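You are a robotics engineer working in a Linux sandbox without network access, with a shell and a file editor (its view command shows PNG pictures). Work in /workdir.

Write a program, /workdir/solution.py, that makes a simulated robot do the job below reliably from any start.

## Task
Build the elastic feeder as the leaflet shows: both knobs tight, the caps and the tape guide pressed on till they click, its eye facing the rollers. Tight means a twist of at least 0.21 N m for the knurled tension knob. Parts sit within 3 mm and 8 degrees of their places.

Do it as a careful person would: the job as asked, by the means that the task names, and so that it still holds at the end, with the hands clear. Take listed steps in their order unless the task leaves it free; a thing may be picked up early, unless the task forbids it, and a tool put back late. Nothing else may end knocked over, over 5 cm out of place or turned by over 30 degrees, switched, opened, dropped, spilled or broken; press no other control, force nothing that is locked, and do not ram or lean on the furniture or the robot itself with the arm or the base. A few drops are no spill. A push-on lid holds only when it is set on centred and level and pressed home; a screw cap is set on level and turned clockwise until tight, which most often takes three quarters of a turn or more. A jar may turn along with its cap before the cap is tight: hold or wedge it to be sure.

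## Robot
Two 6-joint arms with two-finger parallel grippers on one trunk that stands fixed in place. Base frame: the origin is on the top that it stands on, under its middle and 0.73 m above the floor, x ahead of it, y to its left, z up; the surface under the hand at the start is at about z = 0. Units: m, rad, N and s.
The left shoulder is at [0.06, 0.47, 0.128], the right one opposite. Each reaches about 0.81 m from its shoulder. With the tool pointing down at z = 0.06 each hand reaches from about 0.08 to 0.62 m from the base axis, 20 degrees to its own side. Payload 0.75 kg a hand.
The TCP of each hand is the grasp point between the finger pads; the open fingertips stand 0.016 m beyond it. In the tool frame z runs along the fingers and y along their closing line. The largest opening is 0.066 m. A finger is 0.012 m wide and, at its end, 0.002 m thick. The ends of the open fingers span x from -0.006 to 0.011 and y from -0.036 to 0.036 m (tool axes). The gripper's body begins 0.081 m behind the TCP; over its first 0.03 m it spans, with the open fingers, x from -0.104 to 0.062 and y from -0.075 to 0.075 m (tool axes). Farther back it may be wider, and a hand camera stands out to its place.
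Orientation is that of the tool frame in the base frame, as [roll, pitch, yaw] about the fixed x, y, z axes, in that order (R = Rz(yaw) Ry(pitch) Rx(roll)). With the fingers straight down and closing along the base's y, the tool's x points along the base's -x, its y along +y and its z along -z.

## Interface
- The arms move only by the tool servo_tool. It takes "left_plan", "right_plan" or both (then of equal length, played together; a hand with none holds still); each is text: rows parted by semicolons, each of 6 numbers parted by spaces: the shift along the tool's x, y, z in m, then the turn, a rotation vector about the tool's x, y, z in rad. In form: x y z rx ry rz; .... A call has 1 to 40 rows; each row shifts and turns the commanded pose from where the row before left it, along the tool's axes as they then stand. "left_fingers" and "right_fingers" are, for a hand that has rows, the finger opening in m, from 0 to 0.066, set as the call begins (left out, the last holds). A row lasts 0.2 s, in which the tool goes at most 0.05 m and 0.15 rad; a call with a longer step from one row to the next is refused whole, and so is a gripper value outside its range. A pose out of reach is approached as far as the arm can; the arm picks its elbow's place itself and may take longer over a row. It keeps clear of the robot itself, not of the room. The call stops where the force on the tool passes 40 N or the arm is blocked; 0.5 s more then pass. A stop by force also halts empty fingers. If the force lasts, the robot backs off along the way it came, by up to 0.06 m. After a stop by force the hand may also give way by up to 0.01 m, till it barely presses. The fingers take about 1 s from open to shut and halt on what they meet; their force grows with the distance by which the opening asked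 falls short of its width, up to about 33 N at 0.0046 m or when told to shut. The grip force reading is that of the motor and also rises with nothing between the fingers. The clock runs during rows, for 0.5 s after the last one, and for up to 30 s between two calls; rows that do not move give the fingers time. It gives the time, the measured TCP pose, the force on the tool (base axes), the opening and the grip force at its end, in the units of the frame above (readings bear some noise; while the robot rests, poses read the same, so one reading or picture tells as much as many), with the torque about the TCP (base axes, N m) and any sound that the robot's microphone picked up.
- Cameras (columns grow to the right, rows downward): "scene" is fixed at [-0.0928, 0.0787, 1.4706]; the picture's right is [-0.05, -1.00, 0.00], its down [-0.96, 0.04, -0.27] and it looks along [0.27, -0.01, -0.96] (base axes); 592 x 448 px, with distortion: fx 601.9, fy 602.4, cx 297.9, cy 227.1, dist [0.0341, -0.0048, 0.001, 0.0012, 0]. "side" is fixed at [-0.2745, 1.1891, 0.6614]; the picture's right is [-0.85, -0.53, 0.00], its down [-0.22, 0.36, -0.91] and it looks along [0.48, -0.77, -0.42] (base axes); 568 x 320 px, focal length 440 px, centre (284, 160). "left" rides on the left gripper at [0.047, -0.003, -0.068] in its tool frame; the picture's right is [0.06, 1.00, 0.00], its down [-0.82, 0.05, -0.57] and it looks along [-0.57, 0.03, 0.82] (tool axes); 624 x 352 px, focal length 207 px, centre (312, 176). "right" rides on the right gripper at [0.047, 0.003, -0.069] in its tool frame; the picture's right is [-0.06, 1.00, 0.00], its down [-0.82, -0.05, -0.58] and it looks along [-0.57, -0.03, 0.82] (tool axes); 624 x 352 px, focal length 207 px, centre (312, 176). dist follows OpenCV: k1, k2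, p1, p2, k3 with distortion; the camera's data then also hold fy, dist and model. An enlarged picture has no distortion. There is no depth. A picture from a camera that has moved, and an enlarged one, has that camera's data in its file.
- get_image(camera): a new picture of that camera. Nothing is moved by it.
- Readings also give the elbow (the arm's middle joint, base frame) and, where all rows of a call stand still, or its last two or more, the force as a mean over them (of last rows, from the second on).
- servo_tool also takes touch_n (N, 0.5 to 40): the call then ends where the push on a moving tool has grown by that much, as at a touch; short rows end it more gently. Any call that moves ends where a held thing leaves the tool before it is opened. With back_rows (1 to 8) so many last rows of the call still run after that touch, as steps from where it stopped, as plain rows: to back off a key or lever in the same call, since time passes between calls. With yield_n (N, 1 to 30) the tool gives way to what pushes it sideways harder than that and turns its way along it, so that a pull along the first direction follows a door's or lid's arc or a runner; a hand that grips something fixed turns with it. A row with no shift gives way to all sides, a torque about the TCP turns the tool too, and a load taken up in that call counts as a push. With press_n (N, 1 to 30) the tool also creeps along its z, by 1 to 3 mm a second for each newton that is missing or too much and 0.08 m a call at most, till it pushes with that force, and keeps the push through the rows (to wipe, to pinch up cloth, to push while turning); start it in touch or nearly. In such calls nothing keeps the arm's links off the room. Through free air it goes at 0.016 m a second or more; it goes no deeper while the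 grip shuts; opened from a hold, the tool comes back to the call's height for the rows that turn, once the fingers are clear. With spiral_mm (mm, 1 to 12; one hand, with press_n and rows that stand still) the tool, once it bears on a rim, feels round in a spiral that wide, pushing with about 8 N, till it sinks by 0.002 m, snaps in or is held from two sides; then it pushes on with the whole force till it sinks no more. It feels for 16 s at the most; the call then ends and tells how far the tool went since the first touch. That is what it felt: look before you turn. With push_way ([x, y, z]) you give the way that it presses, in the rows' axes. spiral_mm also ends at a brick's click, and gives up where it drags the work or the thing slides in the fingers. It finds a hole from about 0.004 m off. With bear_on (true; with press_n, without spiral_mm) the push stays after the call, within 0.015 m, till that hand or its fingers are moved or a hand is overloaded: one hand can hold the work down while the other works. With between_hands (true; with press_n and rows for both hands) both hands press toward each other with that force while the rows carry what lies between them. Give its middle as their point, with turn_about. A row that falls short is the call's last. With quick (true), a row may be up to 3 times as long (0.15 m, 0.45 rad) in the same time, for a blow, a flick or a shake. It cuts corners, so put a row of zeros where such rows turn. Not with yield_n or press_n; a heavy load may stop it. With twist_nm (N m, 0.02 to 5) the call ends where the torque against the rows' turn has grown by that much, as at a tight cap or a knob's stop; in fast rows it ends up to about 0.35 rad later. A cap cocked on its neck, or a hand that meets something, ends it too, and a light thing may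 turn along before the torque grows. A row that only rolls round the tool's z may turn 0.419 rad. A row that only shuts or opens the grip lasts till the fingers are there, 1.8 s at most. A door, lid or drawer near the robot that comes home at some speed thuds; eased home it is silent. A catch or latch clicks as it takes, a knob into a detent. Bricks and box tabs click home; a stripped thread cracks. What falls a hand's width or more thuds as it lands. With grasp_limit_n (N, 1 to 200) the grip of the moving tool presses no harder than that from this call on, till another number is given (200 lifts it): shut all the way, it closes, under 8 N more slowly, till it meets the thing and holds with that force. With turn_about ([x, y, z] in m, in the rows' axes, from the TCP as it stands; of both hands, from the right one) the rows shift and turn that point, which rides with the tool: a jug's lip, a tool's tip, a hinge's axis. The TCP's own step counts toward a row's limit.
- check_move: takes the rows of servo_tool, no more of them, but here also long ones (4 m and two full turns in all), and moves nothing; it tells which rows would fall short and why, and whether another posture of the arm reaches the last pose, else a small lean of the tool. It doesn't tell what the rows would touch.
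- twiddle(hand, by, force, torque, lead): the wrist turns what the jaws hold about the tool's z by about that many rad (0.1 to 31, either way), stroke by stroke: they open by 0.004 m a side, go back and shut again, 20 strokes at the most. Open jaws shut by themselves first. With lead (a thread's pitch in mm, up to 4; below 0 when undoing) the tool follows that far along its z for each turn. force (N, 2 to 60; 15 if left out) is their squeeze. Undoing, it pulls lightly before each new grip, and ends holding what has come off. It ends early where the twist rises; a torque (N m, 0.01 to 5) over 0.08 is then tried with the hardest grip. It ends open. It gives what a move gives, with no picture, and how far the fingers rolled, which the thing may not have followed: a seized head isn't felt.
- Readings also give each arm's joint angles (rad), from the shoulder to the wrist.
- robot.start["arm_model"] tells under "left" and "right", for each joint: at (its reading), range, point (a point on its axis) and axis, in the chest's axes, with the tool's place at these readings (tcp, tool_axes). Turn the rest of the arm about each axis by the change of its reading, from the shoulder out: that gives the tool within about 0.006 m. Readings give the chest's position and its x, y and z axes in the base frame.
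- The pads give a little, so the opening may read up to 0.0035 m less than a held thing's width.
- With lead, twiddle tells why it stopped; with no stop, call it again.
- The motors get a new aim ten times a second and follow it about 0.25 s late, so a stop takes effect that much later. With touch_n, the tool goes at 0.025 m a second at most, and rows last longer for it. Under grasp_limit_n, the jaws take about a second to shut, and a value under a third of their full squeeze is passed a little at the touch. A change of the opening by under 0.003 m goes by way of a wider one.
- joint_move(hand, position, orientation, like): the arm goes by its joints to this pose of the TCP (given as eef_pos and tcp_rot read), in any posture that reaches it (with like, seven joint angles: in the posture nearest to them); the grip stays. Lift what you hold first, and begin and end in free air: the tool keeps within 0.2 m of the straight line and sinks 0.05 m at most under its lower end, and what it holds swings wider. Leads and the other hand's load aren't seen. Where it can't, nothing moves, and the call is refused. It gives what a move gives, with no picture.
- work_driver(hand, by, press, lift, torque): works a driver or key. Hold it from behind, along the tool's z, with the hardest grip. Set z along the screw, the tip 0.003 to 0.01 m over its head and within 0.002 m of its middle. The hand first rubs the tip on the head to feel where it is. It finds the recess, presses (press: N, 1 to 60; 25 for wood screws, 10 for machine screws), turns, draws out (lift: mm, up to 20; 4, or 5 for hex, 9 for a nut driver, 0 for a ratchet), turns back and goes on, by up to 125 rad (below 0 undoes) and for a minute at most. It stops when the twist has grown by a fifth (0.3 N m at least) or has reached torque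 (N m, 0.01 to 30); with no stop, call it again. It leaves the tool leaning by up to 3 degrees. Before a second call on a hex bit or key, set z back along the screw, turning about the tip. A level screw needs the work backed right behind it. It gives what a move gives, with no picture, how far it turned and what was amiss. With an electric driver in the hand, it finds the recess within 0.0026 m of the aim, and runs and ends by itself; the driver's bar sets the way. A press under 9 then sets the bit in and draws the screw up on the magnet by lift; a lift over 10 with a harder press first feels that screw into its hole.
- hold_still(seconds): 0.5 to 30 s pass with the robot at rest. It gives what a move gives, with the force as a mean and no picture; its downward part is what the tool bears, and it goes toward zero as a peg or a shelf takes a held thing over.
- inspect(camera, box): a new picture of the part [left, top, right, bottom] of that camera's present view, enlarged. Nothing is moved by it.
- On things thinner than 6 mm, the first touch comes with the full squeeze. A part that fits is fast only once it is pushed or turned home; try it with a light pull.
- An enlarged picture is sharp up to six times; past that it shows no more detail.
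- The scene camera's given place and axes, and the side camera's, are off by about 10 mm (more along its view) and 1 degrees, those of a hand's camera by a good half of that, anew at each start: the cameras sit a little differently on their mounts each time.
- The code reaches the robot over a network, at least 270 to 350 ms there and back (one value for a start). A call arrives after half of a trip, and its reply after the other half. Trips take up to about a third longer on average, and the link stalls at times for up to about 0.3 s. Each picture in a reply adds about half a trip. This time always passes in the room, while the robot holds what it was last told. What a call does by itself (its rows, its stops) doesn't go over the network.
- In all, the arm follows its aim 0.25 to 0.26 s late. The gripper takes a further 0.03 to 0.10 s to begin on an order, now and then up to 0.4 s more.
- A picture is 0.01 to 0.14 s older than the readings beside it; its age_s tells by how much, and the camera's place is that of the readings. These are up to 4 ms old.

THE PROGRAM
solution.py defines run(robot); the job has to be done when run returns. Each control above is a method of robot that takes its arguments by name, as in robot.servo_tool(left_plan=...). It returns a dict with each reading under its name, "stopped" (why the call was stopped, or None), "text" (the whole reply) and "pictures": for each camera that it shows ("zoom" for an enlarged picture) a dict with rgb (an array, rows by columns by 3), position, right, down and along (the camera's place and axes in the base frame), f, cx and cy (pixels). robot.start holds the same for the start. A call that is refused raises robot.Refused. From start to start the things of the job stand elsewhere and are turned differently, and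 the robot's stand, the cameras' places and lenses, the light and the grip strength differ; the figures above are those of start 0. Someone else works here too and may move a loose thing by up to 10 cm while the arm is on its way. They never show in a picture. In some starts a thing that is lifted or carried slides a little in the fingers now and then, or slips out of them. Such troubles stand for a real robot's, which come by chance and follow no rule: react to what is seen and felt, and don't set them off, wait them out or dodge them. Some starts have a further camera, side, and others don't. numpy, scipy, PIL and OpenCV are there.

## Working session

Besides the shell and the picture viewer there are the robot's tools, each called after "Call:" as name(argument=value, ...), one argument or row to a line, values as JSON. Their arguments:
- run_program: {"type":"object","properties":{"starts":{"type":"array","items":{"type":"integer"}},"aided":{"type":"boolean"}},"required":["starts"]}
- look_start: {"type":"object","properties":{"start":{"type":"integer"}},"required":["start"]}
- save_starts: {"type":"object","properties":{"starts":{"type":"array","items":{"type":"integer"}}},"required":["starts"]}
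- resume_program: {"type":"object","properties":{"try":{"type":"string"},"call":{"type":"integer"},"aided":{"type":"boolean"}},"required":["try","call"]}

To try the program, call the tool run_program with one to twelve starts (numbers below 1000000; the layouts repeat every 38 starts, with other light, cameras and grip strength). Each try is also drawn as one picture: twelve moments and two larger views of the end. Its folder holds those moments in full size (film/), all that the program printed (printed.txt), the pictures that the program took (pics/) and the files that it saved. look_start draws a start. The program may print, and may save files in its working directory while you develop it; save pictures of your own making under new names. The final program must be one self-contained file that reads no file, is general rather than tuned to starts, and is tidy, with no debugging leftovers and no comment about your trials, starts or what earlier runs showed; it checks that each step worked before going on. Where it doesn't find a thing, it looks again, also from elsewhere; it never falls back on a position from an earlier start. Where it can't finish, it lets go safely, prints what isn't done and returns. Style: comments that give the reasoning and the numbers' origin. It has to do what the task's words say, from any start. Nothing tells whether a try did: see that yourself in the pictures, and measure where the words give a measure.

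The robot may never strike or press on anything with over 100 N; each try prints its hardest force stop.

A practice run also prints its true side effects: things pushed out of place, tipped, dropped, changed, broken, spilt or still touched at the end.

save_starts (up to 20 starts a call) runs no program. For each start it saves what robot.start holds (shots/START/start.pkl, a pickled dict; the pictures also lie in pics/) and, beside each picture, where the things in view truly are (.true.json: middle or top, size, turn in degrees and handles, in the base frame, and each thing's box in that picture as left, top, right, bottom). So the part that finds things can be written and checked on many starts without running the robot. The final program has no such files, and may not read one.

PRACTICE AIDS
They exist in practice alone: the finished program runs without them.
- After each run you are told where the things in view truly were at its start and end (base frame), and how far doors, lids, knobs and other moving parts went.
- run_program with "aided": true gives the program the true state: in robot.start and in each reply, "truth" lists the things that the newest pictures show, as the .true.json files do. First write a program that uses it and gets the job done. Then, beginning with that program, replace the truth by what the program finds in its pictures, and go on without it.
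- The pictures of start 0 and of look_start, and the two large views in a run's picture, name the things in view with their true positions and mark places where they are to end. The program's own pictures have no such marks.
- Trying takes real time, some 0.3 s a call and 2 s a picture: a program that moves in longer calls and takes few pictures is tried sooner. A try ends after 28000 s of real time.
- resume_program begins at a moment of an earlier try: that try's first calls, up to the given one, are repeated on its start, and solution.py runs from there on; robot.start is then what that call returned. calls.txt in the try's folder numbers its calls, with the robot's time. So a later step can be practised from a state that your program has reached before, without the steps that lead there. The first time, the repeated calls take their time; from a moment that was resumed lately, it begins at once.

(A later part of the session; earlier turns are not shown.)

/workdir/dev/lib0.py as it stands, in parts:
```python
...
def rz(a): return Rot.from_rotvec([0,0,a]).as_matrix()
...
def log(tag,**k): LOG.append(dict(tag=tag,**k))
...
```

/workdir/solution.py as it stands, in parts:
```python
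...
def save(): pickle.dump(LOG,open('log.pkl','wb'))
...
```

```bash
cd /workdir; ls runs runs/*start1; cat runs/004*/printed.txt
```

```text
runs:
001_start0
003_start0
004_start0
004_start1
004_start8

runs/004_start1:
calls.txt
film
film.png
log.pkl
pics
printed.txt
solution.py
left [-0.9135  0.1135  1.6785 -0.0487  1.2841 -1.3988] [0.0026 0.0383 0.0006 0.0012 0.0024 0.0024] None [0.911, 0.152, 0.0, 1.677, 0.047, 1.286, 1.396]
left [-1.0309  0.7295  0.5617  0.0453  1.8557  1.5082] [ 0.0015  0.0102  0.0056  0.     -0.0003 -0.0041] None [1.03, 0.744, 0.0, 0.562, -0.047, 1.859, -1.504]
left [-1.0381  0.1926  1.5153 -0.0068  1.4111  0.153 ] [ 0.0015  0.0421 -0.0021  0.005   0.0071  0.0043] None [1.037, 0.237, 0.0, 1.51, 0.002, 1.421, -0.159]
left [-0.8974  0.4585  1.0345 -0.0015  1.6729  0.7146] [-0.0052  0.0049  0.0098  0.0024 -0.0003 -0.0048] None [0.902, 0.464, 0.0, 1.044, -0.002, 1.672, -0.71]
left [-1.1157  0.3024  1.2007 -0.0665  1.6717 -0.3358] [ 0.0023  0.0442 -0.0057  0.0038  0.0053  0.0071] None [1.114, 0.347, 0.0, 1.194, 0.063, 1.677, 0.328]
left [-1.1177  0.5155  1.1045  0.1125  1.5206 -0.4999] [ 0.0022  0.0032  0.0132 -0.0046  0.005   0.0033] None [1.115, 0.52, 0.0, 1.115, -0.108, 1.527, 0.496]
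left [-1.0459  0.1207  1.544  -0.0015  1.4364 -0.034 ] [-0.005   0.037   0.0034  0.0032 -0.0018 -0.0046] None [1.051, 0.161, 0.0, 1.545, -0.002, 1.436, 0.038]
left [-0.9165  0.4558  0.9579 -0.0661  1.756   1.0016] [-0.0029  0.0076  0.0087  0.0003  0.0015 -0.005 ] None [0.92, 0.466, 0.0, 0.963, 0.065, 1.759, -0.997]
left [-1.127   0.1508  1.3894  0.0571  1.6873 -1.2287] [ 0.002   0.0391 -0.0031 -0.0015 -0.003   0.0043] None [1.126, 0.19, 0.0, 1.386, -0.054, 1.684, 1.223]
left [-1.1849  0.2134  1.3473  0.0256  1.5494 -1.0862] [ 0.0025  0.0046  0.0102 -0.0009  0.0078 -0.0009] None [1.182, 0.22, 0.0, 1.356, -0.024, 1.557, 1.086]
left [-0.923   0.3425  1.079  -0.0636  1.7992  1.1334] [-0.0055  0.0058  0.0094  0.0042 -0.0018 -0.0032] None [0.929, 0.349, 0.0, 1.087, 0.059, 1.798, -1.131]
left [-1.107   0.3288  1.4159  0.092   1.3148 -0.6112] [ 0.0034  0.0076  0.0011 -0.0049  0.0006  0.0056] None [1.103, 0.339, 0.0, 1.414, -0.086, 1.316, 0.604]
left [-0.9983  0.4926  1.0858  0.155   1.6088 -0.914 ] [-0.0033  0.0064  0.0093 -0.0021  0.0012  0.0053] None [1.002, 0.501, 0.0, 1.093, -0.152, 1.611, 0.909]
left [-1.103   0.1629  1.6038 -0.018   1.4234  0.4123] [ 0.0018  0.0373  0.      0.0022  0.0004 -0.0028] None [1.101, 0.202, 0.0, 1.6, 0.016, 1.426, -0.41]
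left [-1.0987  0.4406  1.2552 -0.1929  1.3896  0.8584] [-0.0002  0.0075  0.0049  0.0019  0.0024 -0.0005] None [1.1, 0.45, 0.0, 1.257, 0.19, 1.395, -0.857]
left [-0.9926  0.1969  1.5027  0.0928  1.336  -0.1935] [-0.0029  0.0382  0.0009 -0.0023 -0.0033  0.0022] None [0.997, 0.237, 0.0, 1.501, -0.091, 1.333, 0.192]
left [-1.2056  0.6837  0.8074  0.0582  1.6896  0.7584] [ 0.0029  0.0098  0.0061 -0.0004  0.0007  0.0009] None [1.203, 0.695, 0.0, 0.812, -0.058, 1.691, -0.759]
left [-1.2092  0.5789  0.8766  0.0438  1.7745 -0.5405] [-0.0012  0.0512 -0.0042  0.0004 -0.0023  0.0005] None [1.21, 0.632, 0.0, 0.871, -0.044, 1.773, 0.539]
left [-0.8342  0.3655  1.2564 -0.2178  1.4948  0.2625] [-0.0032  0.044   0.0017  0.0022  0.0009 -0.0033] None [0.838, 0.414, 0.0, 1.253, 0.215, 1.499, -0.26]
left [-1.207   0.6309  0.8196  0.0471  1.7113  0.5859] [ 0.0023  0.0105  0.0016 -0.0006  0.0045 -0.0055] None [1.204, 0.642, 0.0, 0.819, -0.047, 1.716, -0.581]
left [-0.9429  0.277   1.2443  0.0489  1.5567 -0.3301] [-0.0014  0.0388  0.0068 -0.004  -0.0007  0.0055] None [0.944, 0.319, 0.0, 1.248, -0.045, 1.559, 0.325]
left [-1.0042  0.5764  0.9171 -0.0348  1.7171  0.3456] [ 0.0027 -0.0018  0.0251 -0.0008 -0.0116 -0.0048] None [1.002, 0.578, 0.0, 0.937, 0.035, 1.709, -0.342]
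left [-0.882   0.4275  1.1448  0.0014  1.5796 -0.4535] [-0.0009  0.0425  0.0046 -0.0024 -0.0035  0.0028] None [0.883, 0.471, 0.0, 1.147, 0.0, 1.578, 0.45]
left [-1.0016  0.5897  0.7292  0.111   1.8884 -0.4292] [ 0.0046  0.0009  0.0178 -0.0027 -0.0067 -0.0015] None [0.997, 0.592, 0.0, 0.745, -0.108, 1.881, 0.429]
right [ 1.2488  0.5144  1.0045 -0.0135  1.4939  0.0784] [-0.0007  0.0026  0.0107 -0.002  -0.0057  0.0028] None [1.248, 0.52, 0.0, 1.011, -0.014, 1.491, 0.08]
right [ 1.2851  0.7818  0.5691 -0.1035  1.7108  0.7708] [-0.0024  0.0004  0.0277  0.0027 -0.0116 -0.0013] None [1.283, 0.785, 0.0, 0.592, -0.099, 1.702, 0.768]
right [ 1.2199  0.6361  0.9095 -0.0484  1.641   1.3533] [ 0.0033  0.0449  0.0067 -0.0024 -0.0058  0.    ] None [1.223, 0.684, 0.0, 0.911, -0.049, 1.637, 1.351]
right [ 1.2215  0.3071  1.3022 -0.1391  1.5007  1.3738] [ 0.0016  0.0477 -0.0068  0.0045  0.0017 -0.0057] None [1.223, 0.356, 0.0, 1.295, -0.134, 1.501, 1.367]
right [ 1.0952  0.2971  1.4465  0.0718  1.4128 -1.5298] [ 0.0014  0.0038  0.0136 -0.0012 -0.003   0.0013] None [1.098, 0.302, 0.0, 1.459, 0.07, 1.41, -1.527]
right [ 1.2306  0.6197  0.7555 -0.0099  1.7904 -0.3833] [-0.0037  0.0054  0.0142  0.0017 -0.0015 -0.0077] None [1.227, 0.628, 0.0, 0.764, -0.009, 1.792, -0.391]
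right [1.1653 0.2246 1.5498 0.0144 1.2568 0.7235] [ 0.003   0.0394 -0.0014 -0.0011  0.0027 -0.0057] None [1.168, 0.265, 0.0, 1.548, 0.014, 1.258, 0.717]
right [ 1.1656  0.5866  0.7233 -0.0286  1.8577 -0.7838] [-0.002   0.0045  0.0167  0.0017 -0.0042  0.0051] None [1.164, 0.592, 0.0, 0.74, -0.026, 1.854, -0.78]
right [ 1.0793  0.6272  0.7361 -0.2273  1.7929  0.9952] [ 0.0033  0.0038  0.0175  0.0019 -0.0056 -0.003 ] None [1.082, 0.632, 0.0, 0.754, -0.225, 1.785, 0.991]
right [ 1.0896  0.3097  1.1323 -0.0261  1.5499 -0.6084] [ 0.0018  0.0464 -0.0058 -0.0013  0.0023  0.0002] None [1.093, 0.358, 0.0, 1.124, -0.03, 1.553, -0.609]
right [1.0566 0.5752 0.9868 0.0142 1.5708 0.0694] [ 0.0027  0.0127  0.0036 -0.0009  0.0035 -0.0037] None [1.059, 0.59, 0.0, 0.988, 0.014, 1.576, 0.066]
right [ 1.2514  0.4919  0.9933 -0.1952  1.597   0.3717] [-0.0003  0.0496  0.0027  0.0003  0.0064 -0.0032] None [1.25, 0.543, 0.0, 0.995, -0.194, 1.604, 0.367]
right [ 1.2894  0.7445  0.7206 -0.162   1.5603  1.3627] [-0.0036  0.0086  0.0083 -0.0001  0.0057 -0.0082] None [1.286, 0.756, 0.0, 0.724, -0.161, 1.567, 1.353]
right [ 1.0587  0.7148  0.6006 -0.0151  1.8177  0.7674] [ 0.0031  0.0194  0.0048 -0.0017  0.0056  0.0038] None [1.061, 0.735, 0.0, 0.604, -0.016, 1.822, 0.77]
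right [1.1613 0.5049 0.9994 0.0505 1.6568 0.0701] [-0.0016  0.0482 -0.0037 -0.0046  0.0057  0.0061] None [1.161, 0.557, 0.0, 0.991, 0.045, 1.663, 0.075]
right [ 1.0351  0.7441  0.5991  0.0221  1.8054 -0.1749] [ 0.0028 -0.0023  0.0341 -0.0008 -0.0158  0.0008] None [1.038, 0.745, 0.0, 0.627, 0.021, 1.792, -0.175]
right [ 1.2258  0.5387  0.9307 -0.0286  1.6291 -1.2442] [-0.0015  0.0556 -0.0117 -0.0007  0.0097  0.0061] None [1.225, 0.595, 0.0, 0.916, -0.031, 1.639, -1.239]
right [1.189  0.5335 0.8319 0.0797 1.8215 1.5236] [ 0.0014  0.042   0.008  -0.0015 -0.0031 -0.0054] None [1.19, 0.578, 0.0, 0.838, 0.08, 1.819, 1.518]
right [ 1.1984  0.3817  1.0871 -0.0022  1.6914  1.3319] [-0.0046  0.0438 -0.0002  0.0038  0.0026 -0.0019] None [1.194, 0.428, 0.0, 1.084, 0.002, 1.696, 1.328]
right [ 0.8833  0.5237  0.8338  0.0972  1.7481 -1.4131] [ 0.0045  0.0085  0.0101 -0.0029  0.0015  0.0039] None [0.888, 0.532, 0.0, 0.843, 0.094, 1.749, -1.41]
right [ 1.1079  0.5914  0.9269 -0.0752  1.5117  1.0698] [-0.0012  0.0063  0.0139  0.0008 -0.0017 -0.0031] None [1.107, 0.6, 0.0, 0.935, -0.073, 1.513, 1.065]
right [ 1.1681  0.3243  1.1469  0.0031  1.6897 -0.058 ] [-0.0029  0.0428 -0.0009  0.0022 -0.0029  0.0004] None [1.166, 0.368, 0.0, 1.143, 0.005, 1.688, -0.059]
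right [ 0.9946  0.5645  0.8028 -0.0233  1.6248  0.0563] [ 0.0027  0.0037  0.0182  0.0045 -0.0025 -0.003 ] None [0.998, 0.571, 0.0, 0.819, -0.019, 1.623, 0.052]
right [ 1.0951  0.3112  1.1883 -0.0513  1.4178  0.5526] [-0.0013  0.0401  0.0036  0.0019 -0.0002 -0.003 ] None [1.093, 0.354, 0.0, 1.189, -0.049, 1.419, 0.548]
left [-0.9238 -0.0795  1.9145 -0.0496  1.2412 -1.3922] [ 0.0013  0.0303 -0.0026 -0.0011  0.0049  0.0006] None [0.923, -0.047, 0.0, 1.909, 0.051, 1.248, 1.389]
left [-1.0535  0.4048  1.1182  0.0435  1.6242  1.4957] [ 0.0007  0.0026  0.0193  0.0008 -0.005  -0.0096] None [1.052, 0.408, 0.0, 1.136, -0.044, 1.62, -1.487]
left [-1.069  -0.0018  1.7676 -0.0069  1.3531  0.1539] [-0.0015  0.0358 -0.0086  0.0017  0.0064 -0.0047] None [1.07, 0.037, 0.0, 1.756, 0.005, 1.361, -0.15]
left [-1.2251  0.5019  0.8985 -0.0264  1.8698  0.7115] [ 0.0009  0.0053  0.0059  0.0025  0.0013 -0.0076] None [1.223, 0.511, 0.0, 0.899, 0.023, 1.874, -0.705]
left [-0.9035  0.2238  1.3918 -0.0015  1.5503  0.7149] [ 0.0005  0.0389  0.0006 -0.0005  0.0003  0.0008] None [0.904, 0.265, 0.0, 1.389, 0.002, 1.552, -0.717]
left [-1.157   0.0943  1.4905 -0.066   1.5905 -0.3259] [-0.0001  0.0408 -0.0073  0.0043  0.0007 -0.0023] None [1.157, 0.136, 0.0, 1.482, 0.061, 1.59, 0.328]
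left [-1.1536  0.2969  1.4503  0.1141  1.3948 -0.5203] [-0.0039  0.0014  0.0178 -0.0058  0.004   0.003 ] None [1.157, 0.3, 0.0, 1.466, -0.11, 1.4, 0.517]
left [-1.0797 -0.0744  1.7828 -0.0015  1.3926 -0.0338] [-0.0101  0.0314 -0.0031  0.0006 -0.0017 -0.0142] None [1.091, -0.042, 0.0, 1.777, 0.0, 1.393, 0.047]
left [-0.9255  0.2117  1.3283 -0.065   1.6301  1.0138] [-0.0019  0.0014  0.0188 -0.0002 -0.0051 -0.0036] None [0.929, 0.215, 0.0, 1.344, 0.065, 1.627, -1.011]
left [-1.1766 -0.0482  1.6382  0.0564  1.6378 -1.2365] [ 0.0037  0.0335 -0.0029  0.0003 -0.0036  0.0034] None [1.173, -0.012, 0.0, 1.634, -0.056, 1.635, 1.23]
left [-1.2382  0.0172  1.605   0.0257  1.488  -1.0896] [ 0.0016  0.0068  0.0091  0.0013  0.0068 -0.0043] None [1.237, 0.026, 0.0, 1.611, -0.028, 1.496, 1.094]
left [-0.9341  0.114   1.404  -0.0622  1.7031  1.144 ] [-0.0038  0.0079  0.0047 -0.0019  0.0068 -0.004 ] None [0.937, 0.124, 0.0, 1.407, 0.063, 1.71, -1.141]
left [-1.1446  0.1347  1.6941  0.0949  1.2315 -0.6253] [ 0.0008  0.0041 -0.0022 -0.0023  0.0008  0.0012] None [1.145, 0.14, 0.0, 1.689, -0.093, 1.232, 0.625]
left [-1.0186  0.2662  1.4382  0.1551  1.4857 -0.9422] [-0.0029  0.006   0.0085 -0.0047 -0.0009  0.0059] None [1.021, 0.274, 0.0, 1.445, -0.148, 1.487, 0.935]
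left [-1.1479 -0.0244  1.8426 -0.0181  1.3719  0.4148] [ 0.0048  0.0329 -0.0021 -0.0007 -0.0004  0.0015] None [1.143, 0.01, 0.0, 1.84, 0.019, 1.372, -0.417]
left [-1.1324  0.2434  1.5573 -0.1982  1.2888  0.8896] [-0.0039  0.0025  0.0157  0.0053  0.0002 -0.0027] None [1.138, 0.248, 0.0, 1.569, 0.19, 1.292, -0.887]
left [-1.0986  0.4493  0.99    0.013   1.7877 -0.4974] [-0.0035  0.0088  0.0076 -0.0008  0.0003  0.0004] None [1.103, 0.459, 0.0, 0.997, -0.012, 1.787, 0.496]
left [-1.0153 -0.0008  1.7597  0.095   1.2775 -0.2065] [-0.001   0.0379 -0.0032 -0.0089  0.0035 -0.0039] None [1.016, 0.038, 0.0, 1.756, -0.086, 1.279, 0.208]
left [-1.2501  0.4286  1.2404  0.0578  1.5122  0.7455] [ 0.0028  0.0116  0.0054 -0.0027  0.0004 -0.001 ] None [1.248, 0.442, 0.0, 1.244, -0.054, 1.513, -0.745]
left [-1.2575  0.3357  1.2706  0.0428  1.6238 -0.5493] [ 0.0021  0.0429  0.     -0.0043 -0.0022  0.0105] None [1.255, 0.38, 0.0, 1.269, -0.038, 1.623, 0.539]
left [-0.8309  0.1549  1.5621 -0.2206  1.4049  0.2969] [-0.0014  0.0377  0.0022 -0.0002 -0.0011 -0.0043] None [0.833, 0.194, 0.0, 1.562, 0.22, 1.405, -0.293]
left [-1.2524  0.3777  1.2393  0.0466  1.545   0.5759] [ 0.0028  0.0017  0.0192 -0.0051 -0.0063  0.0004] None [1.25, 0.382, 0.0, 1.255, -0.042, 1.541, -0.578]
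left [-0.9567  0.0629  1.5368  0.0493  1.4786 -0.3374] [-0.0003  0.0356  0.0008 -0.0047 -0.0021  0.0048] None [0.956, 0.101, 0.0, 1.534, -0.045, 1.478, 0.332]
left [-1.1885  0.6397  0.7444 -0.0009  1.7515  0.9191] [ 0.0018  0.0134  0.0039 -0.0017  0.0002 -0.0026] None [1.187, 0.656, 0.0, 0.744, 0.002, 1.754, -0.916]
right [1.1577 0.6309 0.6489 0.1686 1.8091 0.3337] [-0.002   0.0074  0.0112 -0.0025 -0.0038  0.0033] None [1.155, 0.641, 0.0, 0.656, 0.166, 1.806, 0.335]
right [ 1.1133  0.475   1.027   0.0955  1.6829 -1.5376] [ 0.002   0.0482 -0.0019 -0.0008  0.0035  0.0055] None [1.115, 0.524, 0.0, 1.025, 0.094, 1.686, -1.532]
right [1.1136 0.616  0.6633 0.2437 1.808  1.5115] [-0.0031  0.007   0.0128  0.0027  0.0027 -0.0062] None [1.11, 0.623, 0.0, 0.675, 0.246, 1.81, 1.504]
right [ 1.3429  0.692   0.6961 -0.0134  1.6248  0.0763] [-0.0031  0.022  -0.0056  0.0065  0.0076  0.004 ] None [1.339, 0.716, 0.0, 0.688, -0.007, 1.634, 0.08]
right [ 1.3316  0.4198  1.1284 -0.1386  1.5607  1.3617] [ 0.0025  0.0504 -0.0087  0.0058  0.003  -0.0077] None [1.333, 0.473, 0.0, 1.117, -0.131, 1.564, 1.354]
right [ 1.2173  0.3943  1.2974  0.0713  1.4644 -1.5241] [-0.0001  0.0048  0.0121  0.0018 -0.0036  0.0016] None [1.216, 0.4, 0.0, 1.309, 0.073, 1.461, -1.524]
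right [1.2821 0.3254 1.4013 0.0141 1.3044 0.7246] [-0.0029  0.0417  0.0022  0.0062 -0.0013 -0.0078] None [1.279, 0.368, 0.0, 1.401, 0.019, 1.304, 0.716]
right [ 1.2031  0.4165  0.9669 -0.026   1.6085 -0.6105] [0.0005 0.0061 0.0051 0.0033 0.0058 0.0025] None [1.203, 0.424, 0.0, 0.969, -0.023, 1.614, -0.609]
right [1.1634 0.6984 0.7705 0.0143 1.664  0.071 ] [ 0.0012  0.0028  0.0163  0.0038 -0.0044 -0.0073] None [1.164, 0.705, 0.0, 0.78, 0.017, 1.663, 0.061]
right [ 1.3491  0.6486  0.7246 -0.1967  1.7061  0.3456] [-0.0017  0.0413  0.0215  0.0078 -0.0039 -0.0029] None [1.347, 0.693, 0.0, 0.744, -0.188, 1.703, 0.34]
right [1.2667 0.664  0.7253 0.0514 1.7717 0.0772] [ 0.0013  0.022   0.022   0.0022 -0.006   0.0005] None [1.269, 0.688, 0.0, 0.747, 0.054, 1.765, 0.077]
right [ 1.3236  0.7305  0.5922 -0.0291  1.7758 -1.2492] [-0.0013  0.008   0.0076  0.0025  0.0008  0.0029] None [1.323, 0.744, 0.0, 0.592, -0.028, 1.78, -1.248]
right [ 1.308   0.5265  0.8519 -0.0023  1.7818  1.3316] [ 0.0006  0.0522 -0.0085  0.0037  0.0067 -0.0048] None [1.309, 0.581, 0.0, 0.841, 0.002, 1.789, 1.326]
right [ 0.9998  0.6194  0.6681  0.0987  1.8177 -1.4049] [ 0.0053  0.007   0.0085 -0.0056  0.0009  0.0045] None [1.005, 0.63, 0.0, 0.67, 0.093, 1.822, -1.401]
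right [ 1.2079  0.7322  0.6768 -0.075   1.6206  1.0603] [-0.0037  0.0072  0.006   0.0093  0.0006 -0.005 ] None [1.204, 0.742, 0.0, 0.681, -0.065, 1.621, 1.056]
right [ 1.2833  0.4533  0.9444  0.0031  1.7632 -0.0577] [-0.0044  0.0486 -0.0011  0.0016  0.0055  0.0041] None [1.279, 0.504, 0.0, 0.941, 0.003, 1.77, -0.056]
right [ 1.1005  0.6951  0.571  -0.0235  1.726   0.0536] [ 0.002   0.0094  0.0062  0.0076  0.0026 -0.0026] None [1.103, 0.707, 0.0, 0.572, -0.017, 1.731, 0.051]
right [ 1.2046  0.4122  1.0325 -0.0507  1.4725  0.5487] [-0.0021  0.0445  0.0052  0.0055 -0.0002 -0.0029] None [1.203, 0.459, 0.0, 1.033, -0.045, 1.475, 0.546]
right [ 1.3039  0.5199  1.0035 -0.13    1.624   1.3784] [-0.002   0.0079  0.0071  0.0013  0.0019  0.0004] None [1.302, 0.529, 0.0, 1.009, -0.127, 1.627, 1.377]
right [ 1.2278  0.3708  1.3345 -0.1779  1.3236  0.018 ] [ 0.005   0.0479 -0.0035 -0.0006  0.0077  0.0058] None [1.234, 0.421, 0.0, 1.328, -0.18, 1.332, 0.024]
right [1.2945 0.5708 0.7738 0.0623 1.8076 1.0828] [-0.0026  0.0085  0.0069 -0.0029 -0.0007 -0.0061] None [1.292, 0.583, 0.0, 0.777, 0.061, 1.81, 1.077]
right [ 1.1632  0.5179  0.9838  0.1842  1.6975 -1.0294] [ 0.0061  0.0315  0.0013 -0.0045  0.      0.0107] None [1.169, 0.552, 0.0, 0.984, 0.18, 1.698, -1.019]
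right [ 1.0584  0.6994  0.6971 -0.0103  1.7955 -0.7014] [ 0.0036  0.0117 -0.0023  0.0048  0.0063 -0.0012] None [1.061, 0.714, 0.0, 0.691, -0.005, 1.803, -0.703]
right [ 1.2213  0.5624  0.8638 -0.0905  1.7601 -0.3757] [-0.0029  0.0521 -0.0082  0.0031  0.0077 -0.0042] None [1.218, 0.618, 0.0, 0.852, -0.087, 1.77, -0.382]
left [-1.1425 -0.0448  1.8749 -0.0495  1.2461 -1.3933] [-0.      0.0278  0.0036  0.0056 -0.002   0.0018] None [1.141, -0.016, 0.0, 1.876, 0.045, 1.246, 1.389]
left [-1.2078  0.4677  1.0172  0.0436  1.6622  1.4979] [-0.0002  0.0076  0.0101  0.0018  0.0009 -0.0031] None [1.208, 0.476, 0.0, 1.025, -0.047, 1.663, -1.496]
left [-1.2684  0.06    1.6915 -0.0068  1.3675  0.1536] [0.001  0.033  0.0001 0.0021 0.0024 0.0005] None [1.267, 0.096, 0.0, 1.688, 0.005, 1.372, -0.155]
left [-1.371   0.679   0.5897 -0.0279  2.0013  0.7071] [ 0.0001 -0.0027  0.0308  0.0023 -0.0163 -0.006 ] None [1.372, 0.679, 0.0, 0.618, 0.026, 1.986, -0.702]
left [-1.0821  0.2444  1.3624 -0.0015  1.5591  0.7148] [-0.0024  0.035   0.0034  0.0009  0.     -0.0007] None [1.086, 0.283, 0.0, 1.363, 0.0, 1.56, -0.714]
left [-1.3384  0.1881  1.3649 -0.0661  1.622  -0.3302] [ 0.001   0.0332  0.0141  0.0044 -0.0055  0.0044] None [1.337, 0.223, 0.0, 1.377, 0.061, 1.616, 0.326]
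left [-1.3132  0.3661  1.345   0.1135  1.4304 -0.514 ] [-0.004   0.0013  0.0172 -0.0017 -0.0028  0.0065] None [1.316, 0.37, 0.0, 1.36, -0.11, 1.429, 0.506]
left [-1.2868 -0.0093  1.7073 -0.0015  1.403  -0.0339] [-0.0006  0.0315 -0.0023  0.0025 -0.0046 -0.001 ] None [1.286, 0.024, 0.0, 1.703, 0.0, 1.4, 0.033]
left [-1.1046  0.2474  1.2776 -0.0651  1.6452  1.0122] [-0.0034  0.006   0.0117  0.0039 -0.0002 -0.0067] None [1.108, 0.255, 0.0, 1.288, 0.061, 1.646, -1.005]
left [-1.3846  0.0338  1.5404  0.0566  1.6534 -1.2333] [ 0.0033  0.0293  0.002  -0.0005 -0.0083  0.0077] None [1.381, 0.066, 0.0, 1.539, -0.056, 1.648, 1.223]
left [-1.418   0.1158  1.48    0.0257  1.5142 -1.0879] [ 0.0026 -0.0018  0.0204 -0.      0.0015 -0.0062] None [1.415, 0.117, 0.0, 1.497, -0.024, 1.518, 1.093]
left [-1.1304  0.1534  1.3515 -0.0624  1.7162  1.1423] [ 0.0016  0.003   0.0148 -0.003  -0.0042  0.0015] None [1.129, 0.159, 0.0, 1.363, 0.065, 1.714, -1.143]
left [-1.3174  0.1996  1.6049  0.0939  1.2556 -0.6206] [ 0.0028  0.0006  0.0015 -0.0035 -0.0003  0.0055] None [1.314, 0.202, 0.0, 1.604, -0.089, 1.257, 0.613]
left [-1.1919  0.2968  1.3932  0.155   1.4998 -0.9385] [-0.0035  0.0002  0.0188 -0.0019 -0.0097  0.0029] None [1.196, 0.298, 0.0, 1.41, -0.152, 1.491, 0.934]
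left [-1.3543  0.0572  1.7429 -0.0181  1.3901  0.4137] [ 0.0056  0.0328 -0.0043  0.0013 -0.0011  0.0025] None [1.349, 0.091, 0.0, 1.737, 0.017, 1.389, -0.415]
left [-1.2941  0.3368  1.4182 -0.1956  1.3325  0.875 ] [-0.0001  0.0023  0.0129  0.0039  0.0072  0.0026] None [1.295, 0.34, 0.0, 1.429, 0.19, 1.34, -0.878]
left [-1.2529  0.543   0.8345  0.0133  1.8496 -0.4963] [-0.0015  0.0077  0.0121 -0.0021  0.0005  0.0067] None [1.255, 0.552, 0.0, 0.845, -0.01, 1.85, 0.489]
left [-1.21    0.0353  1.7157  0.0947  1.2853 -0.2042] [-0.0026  0.0317  0.0007 -0.0034  0.0024  0.0006] None [1.213, 0.07, 0.0, 1.714, -0.091, 1.29, 0.202]
left [-1.3938  0.5418  1.0542  0.0577  1.585   0.7511] [ 0.0033 -0.0012  0.0266  0.0003 -0.0108 -0.0011] None [1.391, 0.543, 0.0, 1.077, -0.058, 1.576, -0.75]
left [-1.4105  0.4513  1.0893  0.0431  1.6894 -0.5453] [ 0.0017  0.0406 -0.0024 -0.001  -0.0013  0.0087] None [1.41, 0.494, 0.0, 1.086, -0.044, 1.688, 0.536]
left [-1.0151  0.1826  1.5242 -0.2202  1.4144  0.2925] [ 0.0004  0.039  -0.0052  0.0032  0.0058 -0.0026] None [1.016, 0.222, 0.0, 1.518, 0.216, 1.421, -0.29]
left [-1.3982  0.4934  1.0539  0.0466  1.6147  0.5803] [ 0.0052  0.0073  0.0119 -0.0045 -0.0002  0.0017] None [1.393, 0.503, 0.0, 1.065, -0.044, 1.616, -0.583]
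left [-1.1465  0.091   1.5009  0.0493  1.4864 -0.3365] [-0.0025  0.0343  0.0006  0.0029  0.002   0.0026] None [1.148, 0.127, 0.0, 1.499, -0.051, 1.489, 0.332]
left [-1.2148  0.498   0.896  -0.0155  1.6534 -0.079 ] [ 0.0042  0.0049  0.0183  0.0014 -0.0033  0.0021] None [1.211, 0.504, 0.0, 0.913, 0.014, 1.649, 0.077]
right [ 1.3645  0.5709  0.7541 -0.1313  1.9537  1.2057] [-0.0015 -0.0011  0.0209  0.001  -0.0108  0.0033] None [1.363, 0.574, 0.0, 0.77, -0.129, 1.946, 1.208]
right [1.2371 0.3232 1.1558 0.1644 1.614  0.2921] [ 0.0019  0.0422  0.0002 -0.0007  0.0029  0.0046] None [1.239, 0.368, 0.0, 1.154, 0.164, 1.618, 0.297]
right [ 1.1942  0.2259  1.4081  0.0946  1.552  -1.5561] [ 0.0029  0.0394 -0.0002 -0.0015  0.0047  0.0031] None [1.197, 0.267, 0.0, 1.405, 0.093, 1.559, -1.555]
right [1.1873 0.3097 1.1644 0.2376 1.6217 1.4525] [-0.0019  0.0112  0.0137 -0.0003  0.0002 -0.0067] None [1.185, 0.323, 0.0, 1.175, 0.239, 1.623, 1.445]
right [ 1.4388  0.4169  1.1633 -0.0136  1.4327  0.0795] [-0.0013  0.0049  0.0037  0.003   0.0006  0.0043] None [1.436, 0.422, 0.0, 1.164, -0.009, 1.435, 0.084]
right [1.1846 0.4929 0.9076 0.1784 1.7838 0.7506] [ 0.0032  0.0058  0.0093 -0.0035 -0.0034 -0.0033] None [1.189, 0.501, 0.0, 0.915, 0.175, 1.78, 0.745]
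right [ 1.409   0.6352  0.7657 -0.0358  1.716  -1.4551] [-0.001   0.0168  0.0011 -0.0004  0.0024 -0.0001] None [1.408, 0.653, 0.0, 0.766, -0.037, 1.717, -1.456]
right [ 1.4635  0.6283  0.847  -0.1027  1.5872  0.7853] [-0.0046  0.0213  0.0121  0.0072 -0.0049 -0.0088] None [1.459, 0.651, 0.0, 0.857, -0.096, 1.583, 0.777]
right [ 1.4123  0.5142  1.1181 -0.0482  1.5544  1.3585] [ 0.0047  0.0419  0.008  -0.0067  0.     -0.0039] None [1.415, 0.559, 0.0, 1.124, -0.054, 1.555, 1.353]
right [ 1.4433  0.202   1.4543 -0.1398  1.4549  1.3847] [-0.0046  0.0368  0.0047  0.0061 -0.0012 -0.0089] None [1.438, 0.239, 0.0, 1.457, -0.133, 1.454, 1.374]
right [ 1.3173  0.189   1.6024  0.0724  1.3653 -1.5358] [ 0.0019  0.0015  0.0134 -0.0035 -0.0064  0.0022] None [1.319, 0.192, 0.0, 1.614, 0.068, 1.36, -1.534]
right [ 1.289   0.6363  0.7726  0.0219  1.6984 -0.2471] [ 0.0023  0.0053  0.0145 -0.0006 -0.0049 -0.0056] None [1.292, 0.644, 0.0, 0.784, 0.021, 1.695, -0.253]
right [ 1.425   0.4914  0.9742 -0.0097  1.7    -0.3822] [-0.0032  0.0467 -0.0013  0.0026 -0.0044  0.0013] None [1.422, 0.539, 0.0, 0.972, -0.007, 1.695, -0.38]
right [1.39   0.1327 1.6769 0.0146 1.2216 0.7225] [ 0.0003  0.0382 -0.0026  0.0031  0.0067 -0.0044] None [1.391, 0.173, 0.0, 1.672, 0.017, 1.229, 0.717]
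right [ 1.3625  0.423   0.9969 -0.0279  1.7477 -0.7799] [-0.0033  0.003   0.0155  0.0028 -0.0086 -0.0011] None [1.36, 0.428, 0.0, 1.011, -0.026, 1.74, -0.782]
right [ 1.2675  0.3992  1.117  -0.222   1.6458  1.0379] [ 0.0013  0.0048  0.0165  0.0038 -0.0094 -0.0045] None [1.269, 0.405, 0.0, 1.131, -0.218, 1.639, 1.031]
right [1.2896 0.6288 0.7465 0.0378 1.7451 0.9103] [-0.0021 -0.0004  0.0228 -0.0004 -0.0111  0.0013] None [1.286, 0.63, 0.0, 0.768, 0.038, 1.735, 0.909]
right [ 1.2971  0.7295  0.7371 -0.0446  1.7312 -1.0562] [-0.0041  0.0094 -0.0042  0.0078  0.0053  0.0069] None [1.293, 0.74, 0.0, 0.731, -0.037, 1.737, -1.051]
right [1.2271 0.5042 0.9177 0.089  1.6645 0.9215] [ 0.0003  0.0478 -0.0027  0.0033  0.0063 -0.0092] None [1.229, 0.555, 0.0, 0.909, 0.093, 1.674, 0.913]
right [ 1.2934  0.165   1.3394 -0.0263  1.4876 -0.6057] [-0.0012  0.0363  0.0013  0.0021  0.0039  0.001 ] None [1.292, 0.202, 0.0, 1.339, -0.024, 1.492, -0.607]
right [1.2412 0.4092 1.2606 0.0143 1.4631 0.0674] [ 0.0013  0.0037  0.0141  0.0021  0.0019 -0.0062] None [1.243, 0.414, 0.0, 1.274, 0.017, 1.466, 0.059]
right [ 1.1856  0.5957  0.8863 -0.0261  1.6031 -0.9965] [ 0.001  -0.0016  0.0265  0.003  -0.0077 -0.0015] None [1.187, 0.595, 0.0, 0.911, -0.024, 1.595, -0.998]
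right [ 1.4509  0.3685  1.1907 -0.1956  1.5254  0.3909] [-0.003   0.0397  0.0065  0.0064 -0.0128 -0.0101] None [1.449, 0.41, 0.0, 1.194, -0.188, 1.515, 0.38]
right [ 1.4662  0.6092  0.962  -0.1634  1.4561  1.3826] [-0.0028  0.005   0.0142  0.0037 -0.0005 -0.0064] None [1.463, 0.616, 0.0, 0.976, -0.157, 1.456, 1.375]
```

```bash
cd /workdir; ls -l --time-style=full-iso runs/004*/log.pkl runs/004*/solution.py; cat > dev/mont.py <<'EOF'
import sys
from PIL import Image, ImageDraw
def mont(ims,out='/tmp/a.png',cols=3,labels=None,w=None):
    ims=[Image.open(i) if isinstance(i,str) else Image.fromarray(i) for i in ims]
    if w: ims=[i.resize((w,int(i.height*w/i.width)),Image.LANCZOS) for i in ims]
    w=max(i.width for i in ims)+4; h=max(i.height for i in ims)+4
    W=Image.new('RGB',(w*min(cols,len(ims)),h*((len(ims)+cols-1)//cols)))
    for j,i in enumerate(ims):
        W.paste(i,((j%cols)*w,(j//cols)*h))
        if labels: ImageDraw.Draw(W).text(((j%cols)*w+3,(j//cols)*h+2),str(labels[j]),fill=(255,255,0))
    W.save(out)
if __name__=='__main__':
    mont(sys.argv[1:],labels=[a.split('/')[-1] for a in sys.argv[1:]])
EOF
python3 dev/mont.py $(ls runs/004_start0/pics/*left.png | sed -n 2,7p) $(ls runs/004_start8/pics/*right.png | sed -n 2,7p)
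```

```text
-rw-r--r-- 1 agent agent 35398979 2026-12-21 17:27:23.399958974 +0000 runs/004_start0/log.pkl
-rw-r--r-- 1 agent agent     3673 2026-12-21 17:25:08.095409101 +0000 runs/004_start0/solution.py
-rw-r--r-- 1 agent agent 35398979 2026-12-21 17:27:25.975959127 +0000 runs/004_start1/log.pkl
-rw-r--r-- 1 agent agent     3673 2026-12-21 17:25:08.377216892 +0000 runs/004_start1/solution.py
-rw-r--r-- 1 agent agent 35398979 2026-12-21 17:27:30.627959403 +0000 runs/004_start8/log.pkl
-rw-r--r-- 1 agent agent     3673 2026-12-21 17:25:10.289018846 +0000 runs/004_start8/solution.py
```

View /tmp/a.png

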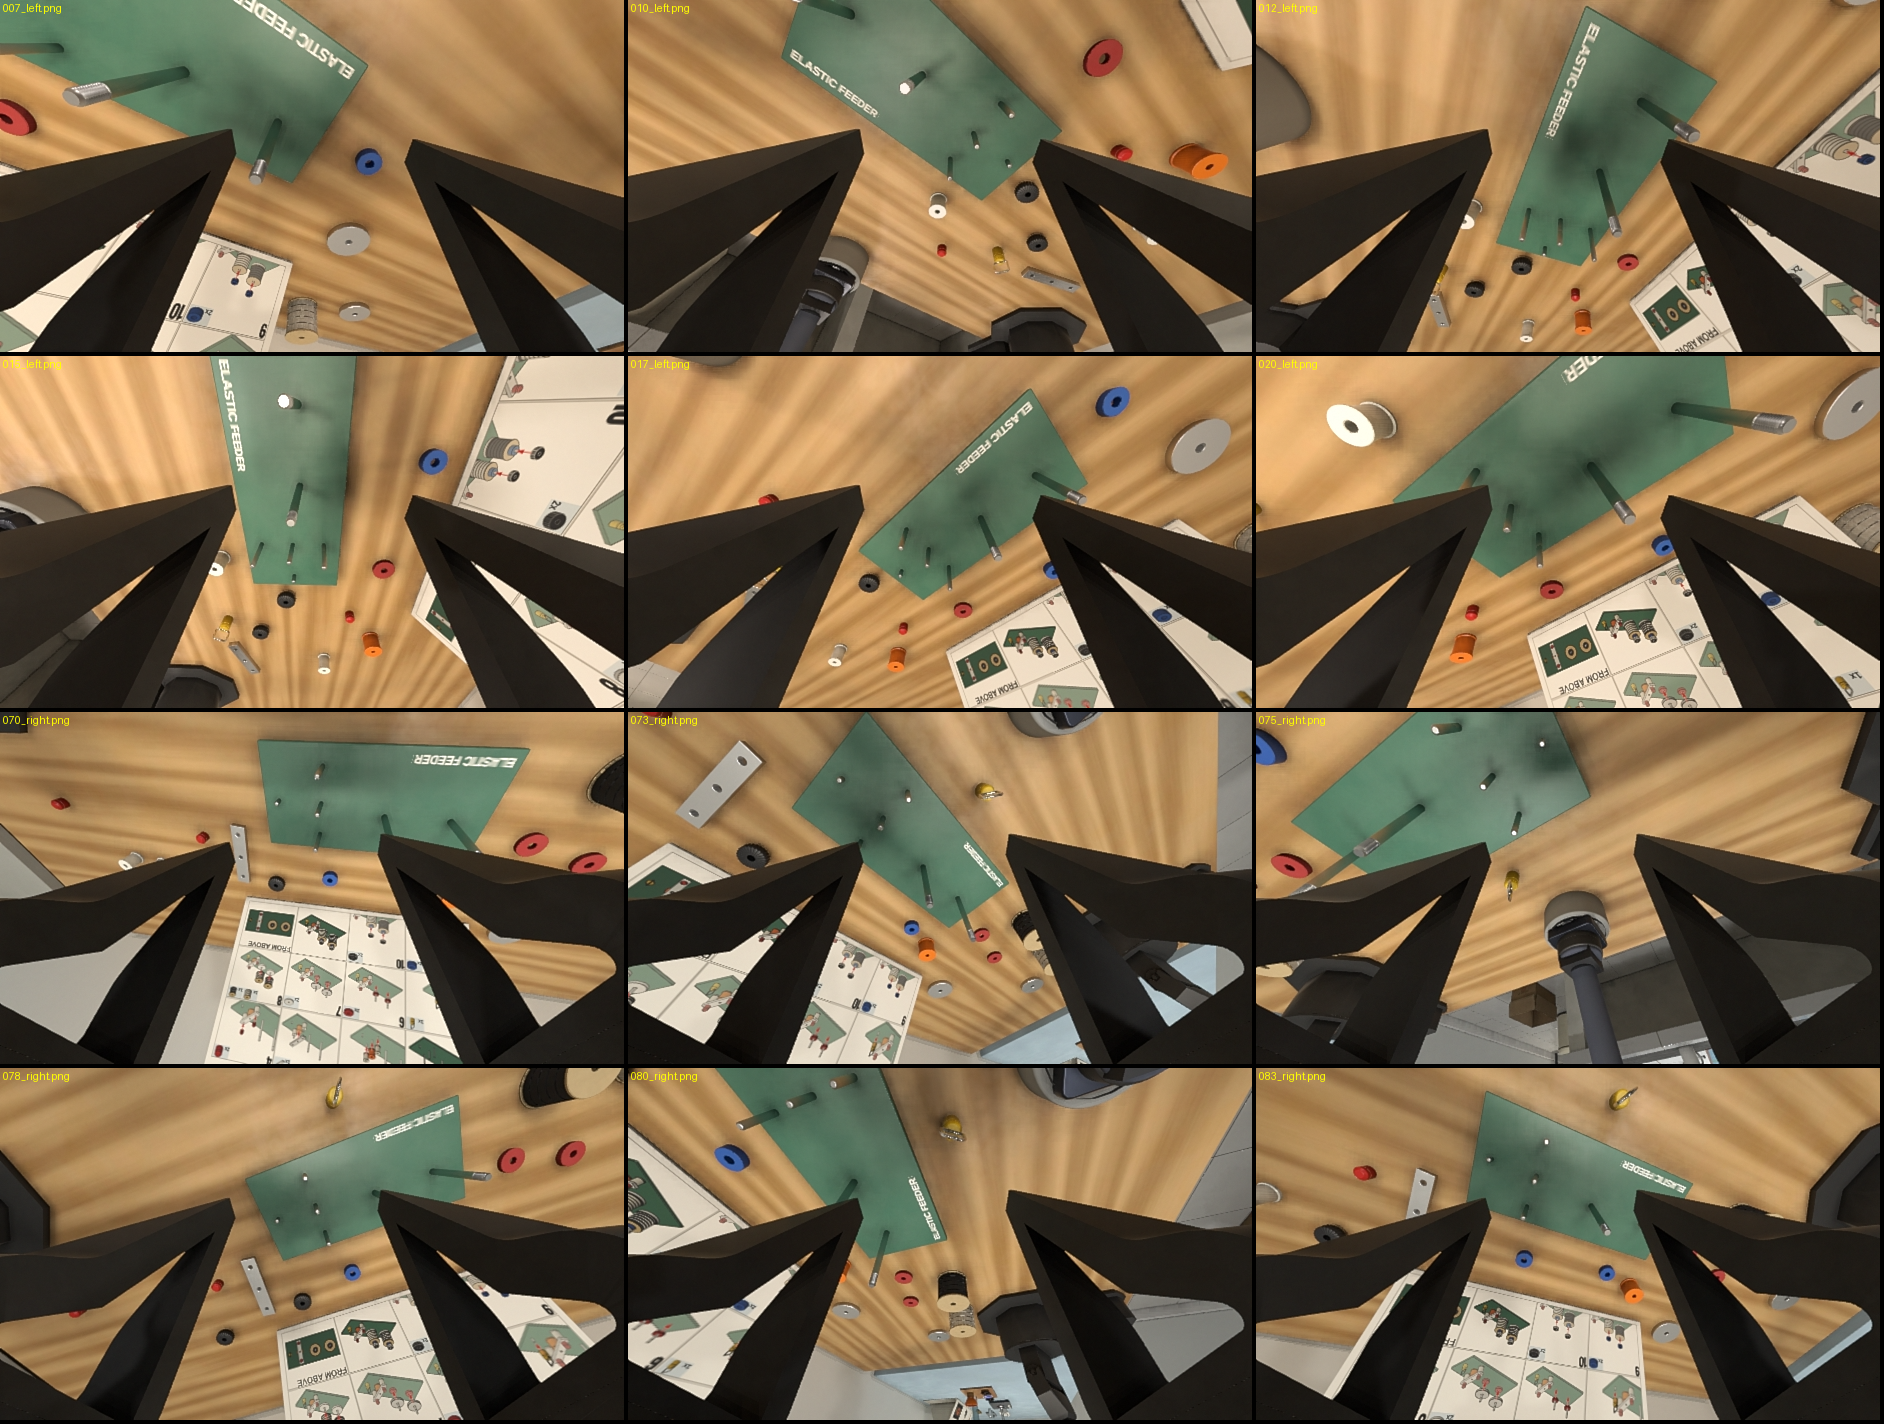

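```bash
cd /workdir; cat > dev/a1.py <<'EOF'
import sys; sys.path.insert(0,'dev')
from lib0 import *
from scipy.ndimage import map_coordinates
from scipy.optimize import least_squares
from mont import mont
def camT(pic): return np.array(pic['position']),np.array([pic['right'],pic['down'],pic['along']]).T
def orth(R): u,s,v=np.linalg.svd(R); return u@v
def proj(pic,c,R,P):
    X=(P-c)@R; z=np.maximum(X[:,2],1e-3); return np.c_[X[:,0]/z*pic['f']+pic['cx'],X[:,1]/z*pic['f']+pic['cy']]
TH=float(sys.argv[1]) if len(sys.argv)>1 else .008
OFF=float(sys.argv[2]) if len(sys.argv)>2 else .5
def base_pts(c):
    P=[];N=[];T=[]
    for ax,half,other in((0,.14,.065),(1,.065,.14)):
        for sg in(-1,1):
            t=np.arange(-other+.004,other-.003,.002)
            p=np.zeros((len(t),3)); p[:,ax]=sg*half; p[:,1-ax]=t; p[:,2]=0 if c[ax]*sg>half else TH
            n=np.zeros_like(p); n[:,ax]=sg; tt=np.zeros_like(p); tt[:,1-ax]=1
            P.append(p);N.append(n);T.append(tt)
    return np.vstack(P),np.vstack(N),np.vstack(T)
def fit(pic,c,R):
    im=pic['rgb'].astype(np.float32); s=im.sum(2)+30
    g=(im[...,1]-im[...,0])/s
    green=(g>.02)&(im.sum(2)>90); wood=(g<-.03)&(im.sum(2)>150)
    D=im[...,1]-im[...,0]
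    for rng in(45,25,12,5,3,3):
        P,N,T=base_pts(c); u=proj(pic,c,R,P); t=proj(pic,c,R,P+T*1e-4)-u; t/=np.linalg.norm(t,axis=1)[:,None]+1e-12
        n=np.c_[t[:,1],-t[:,0]]; n*=np.sign(((proj(pic,c,R,P+N*1e-4)-u)*n).sum(1))[:,None]
        k=np.arange(-rng-4,rng+4.1,.5); U=u[:,None]+n[:,None]*k[None,:,None]-OFF
        sm=lambda a:map_coordinates(a.astype(np.float32),[U[...,1],U[...,0]],order=1,cval=0)
        G,W,Dv=sm(green),sm(wood),sm(D)
        idx=[];tg=[]
        for i in range(len(P)):
            j=np.arange(8,len(k)-8)
            ok=(G[i,j-4]>.9)&(G[i,j-7]>.9)&(W[i,j+4]>.9)&(W[i,j+7]>.9)
            if not ok.any(): continue
            j=j[ok]; gr=Dv[i,j-1]-Dv[i,j+1]; j=j[np.argmax(gr-0.05*abs(k[j]))]
            a,b=Dv[i,j-5],Dv[i,j+5]; seg=(Dv[i,j-5:j+6]-b)/(a-b)
            e=k[j-5]+np.trapezoid(seg,dx=.5)
            idx.append(i); tg.append(u[i]+n[i]*e)
        if len(idx)<20: return None
        idx=np.array(idx); tg=np.array(tg)
        def res(x):
            return np.r_[((proj(pic,c+x[:3],Rot.from_rotvec(x[3:]).as_matrix()@R,P[idx])-tg)*n[idx]).sum(1),x[:3]/.02*(3 if rng>10 else .1),x[3:]/.08*(3 if rng>10 else .1)]
        o=least_squares(res,np.zeros(6),loss='cauchy',f_scale=max(.3,rng/10),x_scale=[1e-3]*3+[1e-2]*3)
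        c=c+o.x[:3]; R=Rot.from_rotvec(o.x[3:]).as_matrix()@R
    r=res(o.x)[:-6]; cov=np.linalg.inv(o.jac.T@o.jac)*.2**2
    return c,R,r,cov,tg
if __name__=='__main__':
  out=[];ims=[]
  for s in(0,1,8):
    L=pickle.load(open(f'runs/004_start{s}/log.pkl','rb'))
    b=[t for t in L[0]['r']['truth'] if t['name']=='feeder base'][0]
    Rb=rz(np.radians(b['yaw'])); pb=np.array(b['centre'][:2]+[0])
    for e in L:
        if e['tag']!='view': continue
        pic=e['pic']; c,R=camT(pic); R=orth(R)
        f=fit(pic,Rb.T@(c-pb),Rb.T@R)
        if f is None: continue
        c2,R2=Rb@f[0]+pb,Rb@f[1]; sd=np.sqrt(np.diag(f[3]))
        out.append(dict(s=s,h=e['h'],r=e['r'],cmd=e['cmd'],c=c,R=R,c2=c2,R2=R2,sd=sd,cov=f[3],Rb=Rb,rms=np.median(abs(f[2])),n=len(f[2])))
        if s==0 and e['h']=='left': print(len(f[2]),round(np.median(abs(f[2])),2),(sd[:3]*1e3).round(1),(c2-c)*1e3,np.degrees(Rot.from_matrix(R2@R.T).as_rotvec()))
  pickle.dump(out,open('/tmp/a1.pkl','wb')); print(len(out),np.median([o['rms'] for o in out]))
EOF
python3 dev/a1.py .008 .5; for t in .006 .010 .012; do python3 dev/a1.py $t .5 | tail -1; done;  python3 dev/a1.py .008 0 | tail -1
```

```text
169 0.04 [0.4 0.9 0.5] [ 12.863    4.3895 -19.1138] [ 2.1833  1.3417 -1.3258]
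299 0.05 [0.3 0.4 0.1] [ -4.7869   2.1071 -17.8351] [ 2.365   0.0161 -0.6799]
360 0.06 [0.1 0.3 0.2] [  3.4102  -4.7492 -17.3721] [ 2.8747  0.0815 -1.2111]
317 0.05 [0.3 0.4 0.1] [ -0.5699  -3.0238 -16.5338] [ 2.5733  0.3324 -0.9685]
363 0.07 [0.4 0.2 0.2] [  3.556   -3.1073 -18.6769] [ 2.792  -0.2278 -1.1597]
256 0.04 [0.2 0.3 0.2] [  9.3599  -2.2555 -17.8834] [ 2.7946  0.1204 -0.8235]
374 0.07 [0.2 0.3 0.3] [  4.4124  -4.6182 -17.7169] [ 2.9066 -0.0489 -1.1712]
315 0.05 [0.4 0.5 0.1] [ -3.0047  -2.4715 -16.3269] [ 2.5273  0.295  -1.0267]
306 0.05 [0.4 0.3 0.2] [ 11.5088   0.798  -17.1299] [ 3.0968  0.5691 -0.7975]
328 0.06 [0.5 0.2 0.2] [  8.1523   2.3693 -20.1441] [ 2.3685 -0.448  -1.1183]
311 0.06 [0.2 0.7 0.1] [ -3.36    -3.0666 -15.1982] [ 2.7545  0.369  -1.1187]
286 0.04 [0.2 0.2 0.2] [ 10.4075  -2.8372 -17.452 ] [ 2.7904  0.1355 -1.0237]
200 0.04 [0.8 0.4 0.2] [ 13.1584   0.9559 -17.1427] [ 2.7099  0.9228 -0.5746]
325 0.08 [0.1 0.2 0.2] [ -0.8042  -3.3745 -17.924 ] [ 2.8217 -0.4644 -1.299 ]
154 0.04 [0.4 0.5 0.3] [ -4.0769  -3.8967 -16.1412] [ 2.5166 -0.3826 -1.5844]
243 0.07 [0.2 1.  0.5] [  8.3296  -4.8291 -16.8914] [ 2.9742  0.3269 -0.9437]
177 0.05 [0.3 0.7 0.4] [ -2.4502  -1.9655 -17.6757] [ 2.7965 -0.6439 -0.8727]
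342 0.07 [0.3 0.1 0.1] [  5.6068  -1.8801 -19.1131] [ 2.8292 -0.3819 -0.7277]
267 0.07 [0.2 0.4 0.1] [  2.8206  -8.0805 -15.5323] [ 2.7908  0.869  -1.556 ]
190 0.04 [0.4 0.7 0.4] [ -0.8894  -3.1445 -17.0997] [ 2.846  -0.456  -0.8018]
273 0.04 [0.2 0.5 0.2] [  7.1293  -3.0991 -17.6483] [ 2.6376  0.2838 -0.8897]
289 0.05 [0.3 0.4 0.1] [  1.5126  -3.6662 -16.3954] [ 2.7379  0.3596 -1.0777]
207 0.04 [0.2 0.4 0.1] [  9.0926  -3.1473 -17.5606] [ 2.7923  1.006  -1.108 ]
243 0.04 [0.4 0.7 0.1] [  7.7697  -2.3379 -17.1785] [ 2.758   0.4862 -0.5353]
144 0.05046680930920892
144 0.049414647282497816
144 0.05246857665304088
144 0.051504219553439125
144 0.049913521293549645
```

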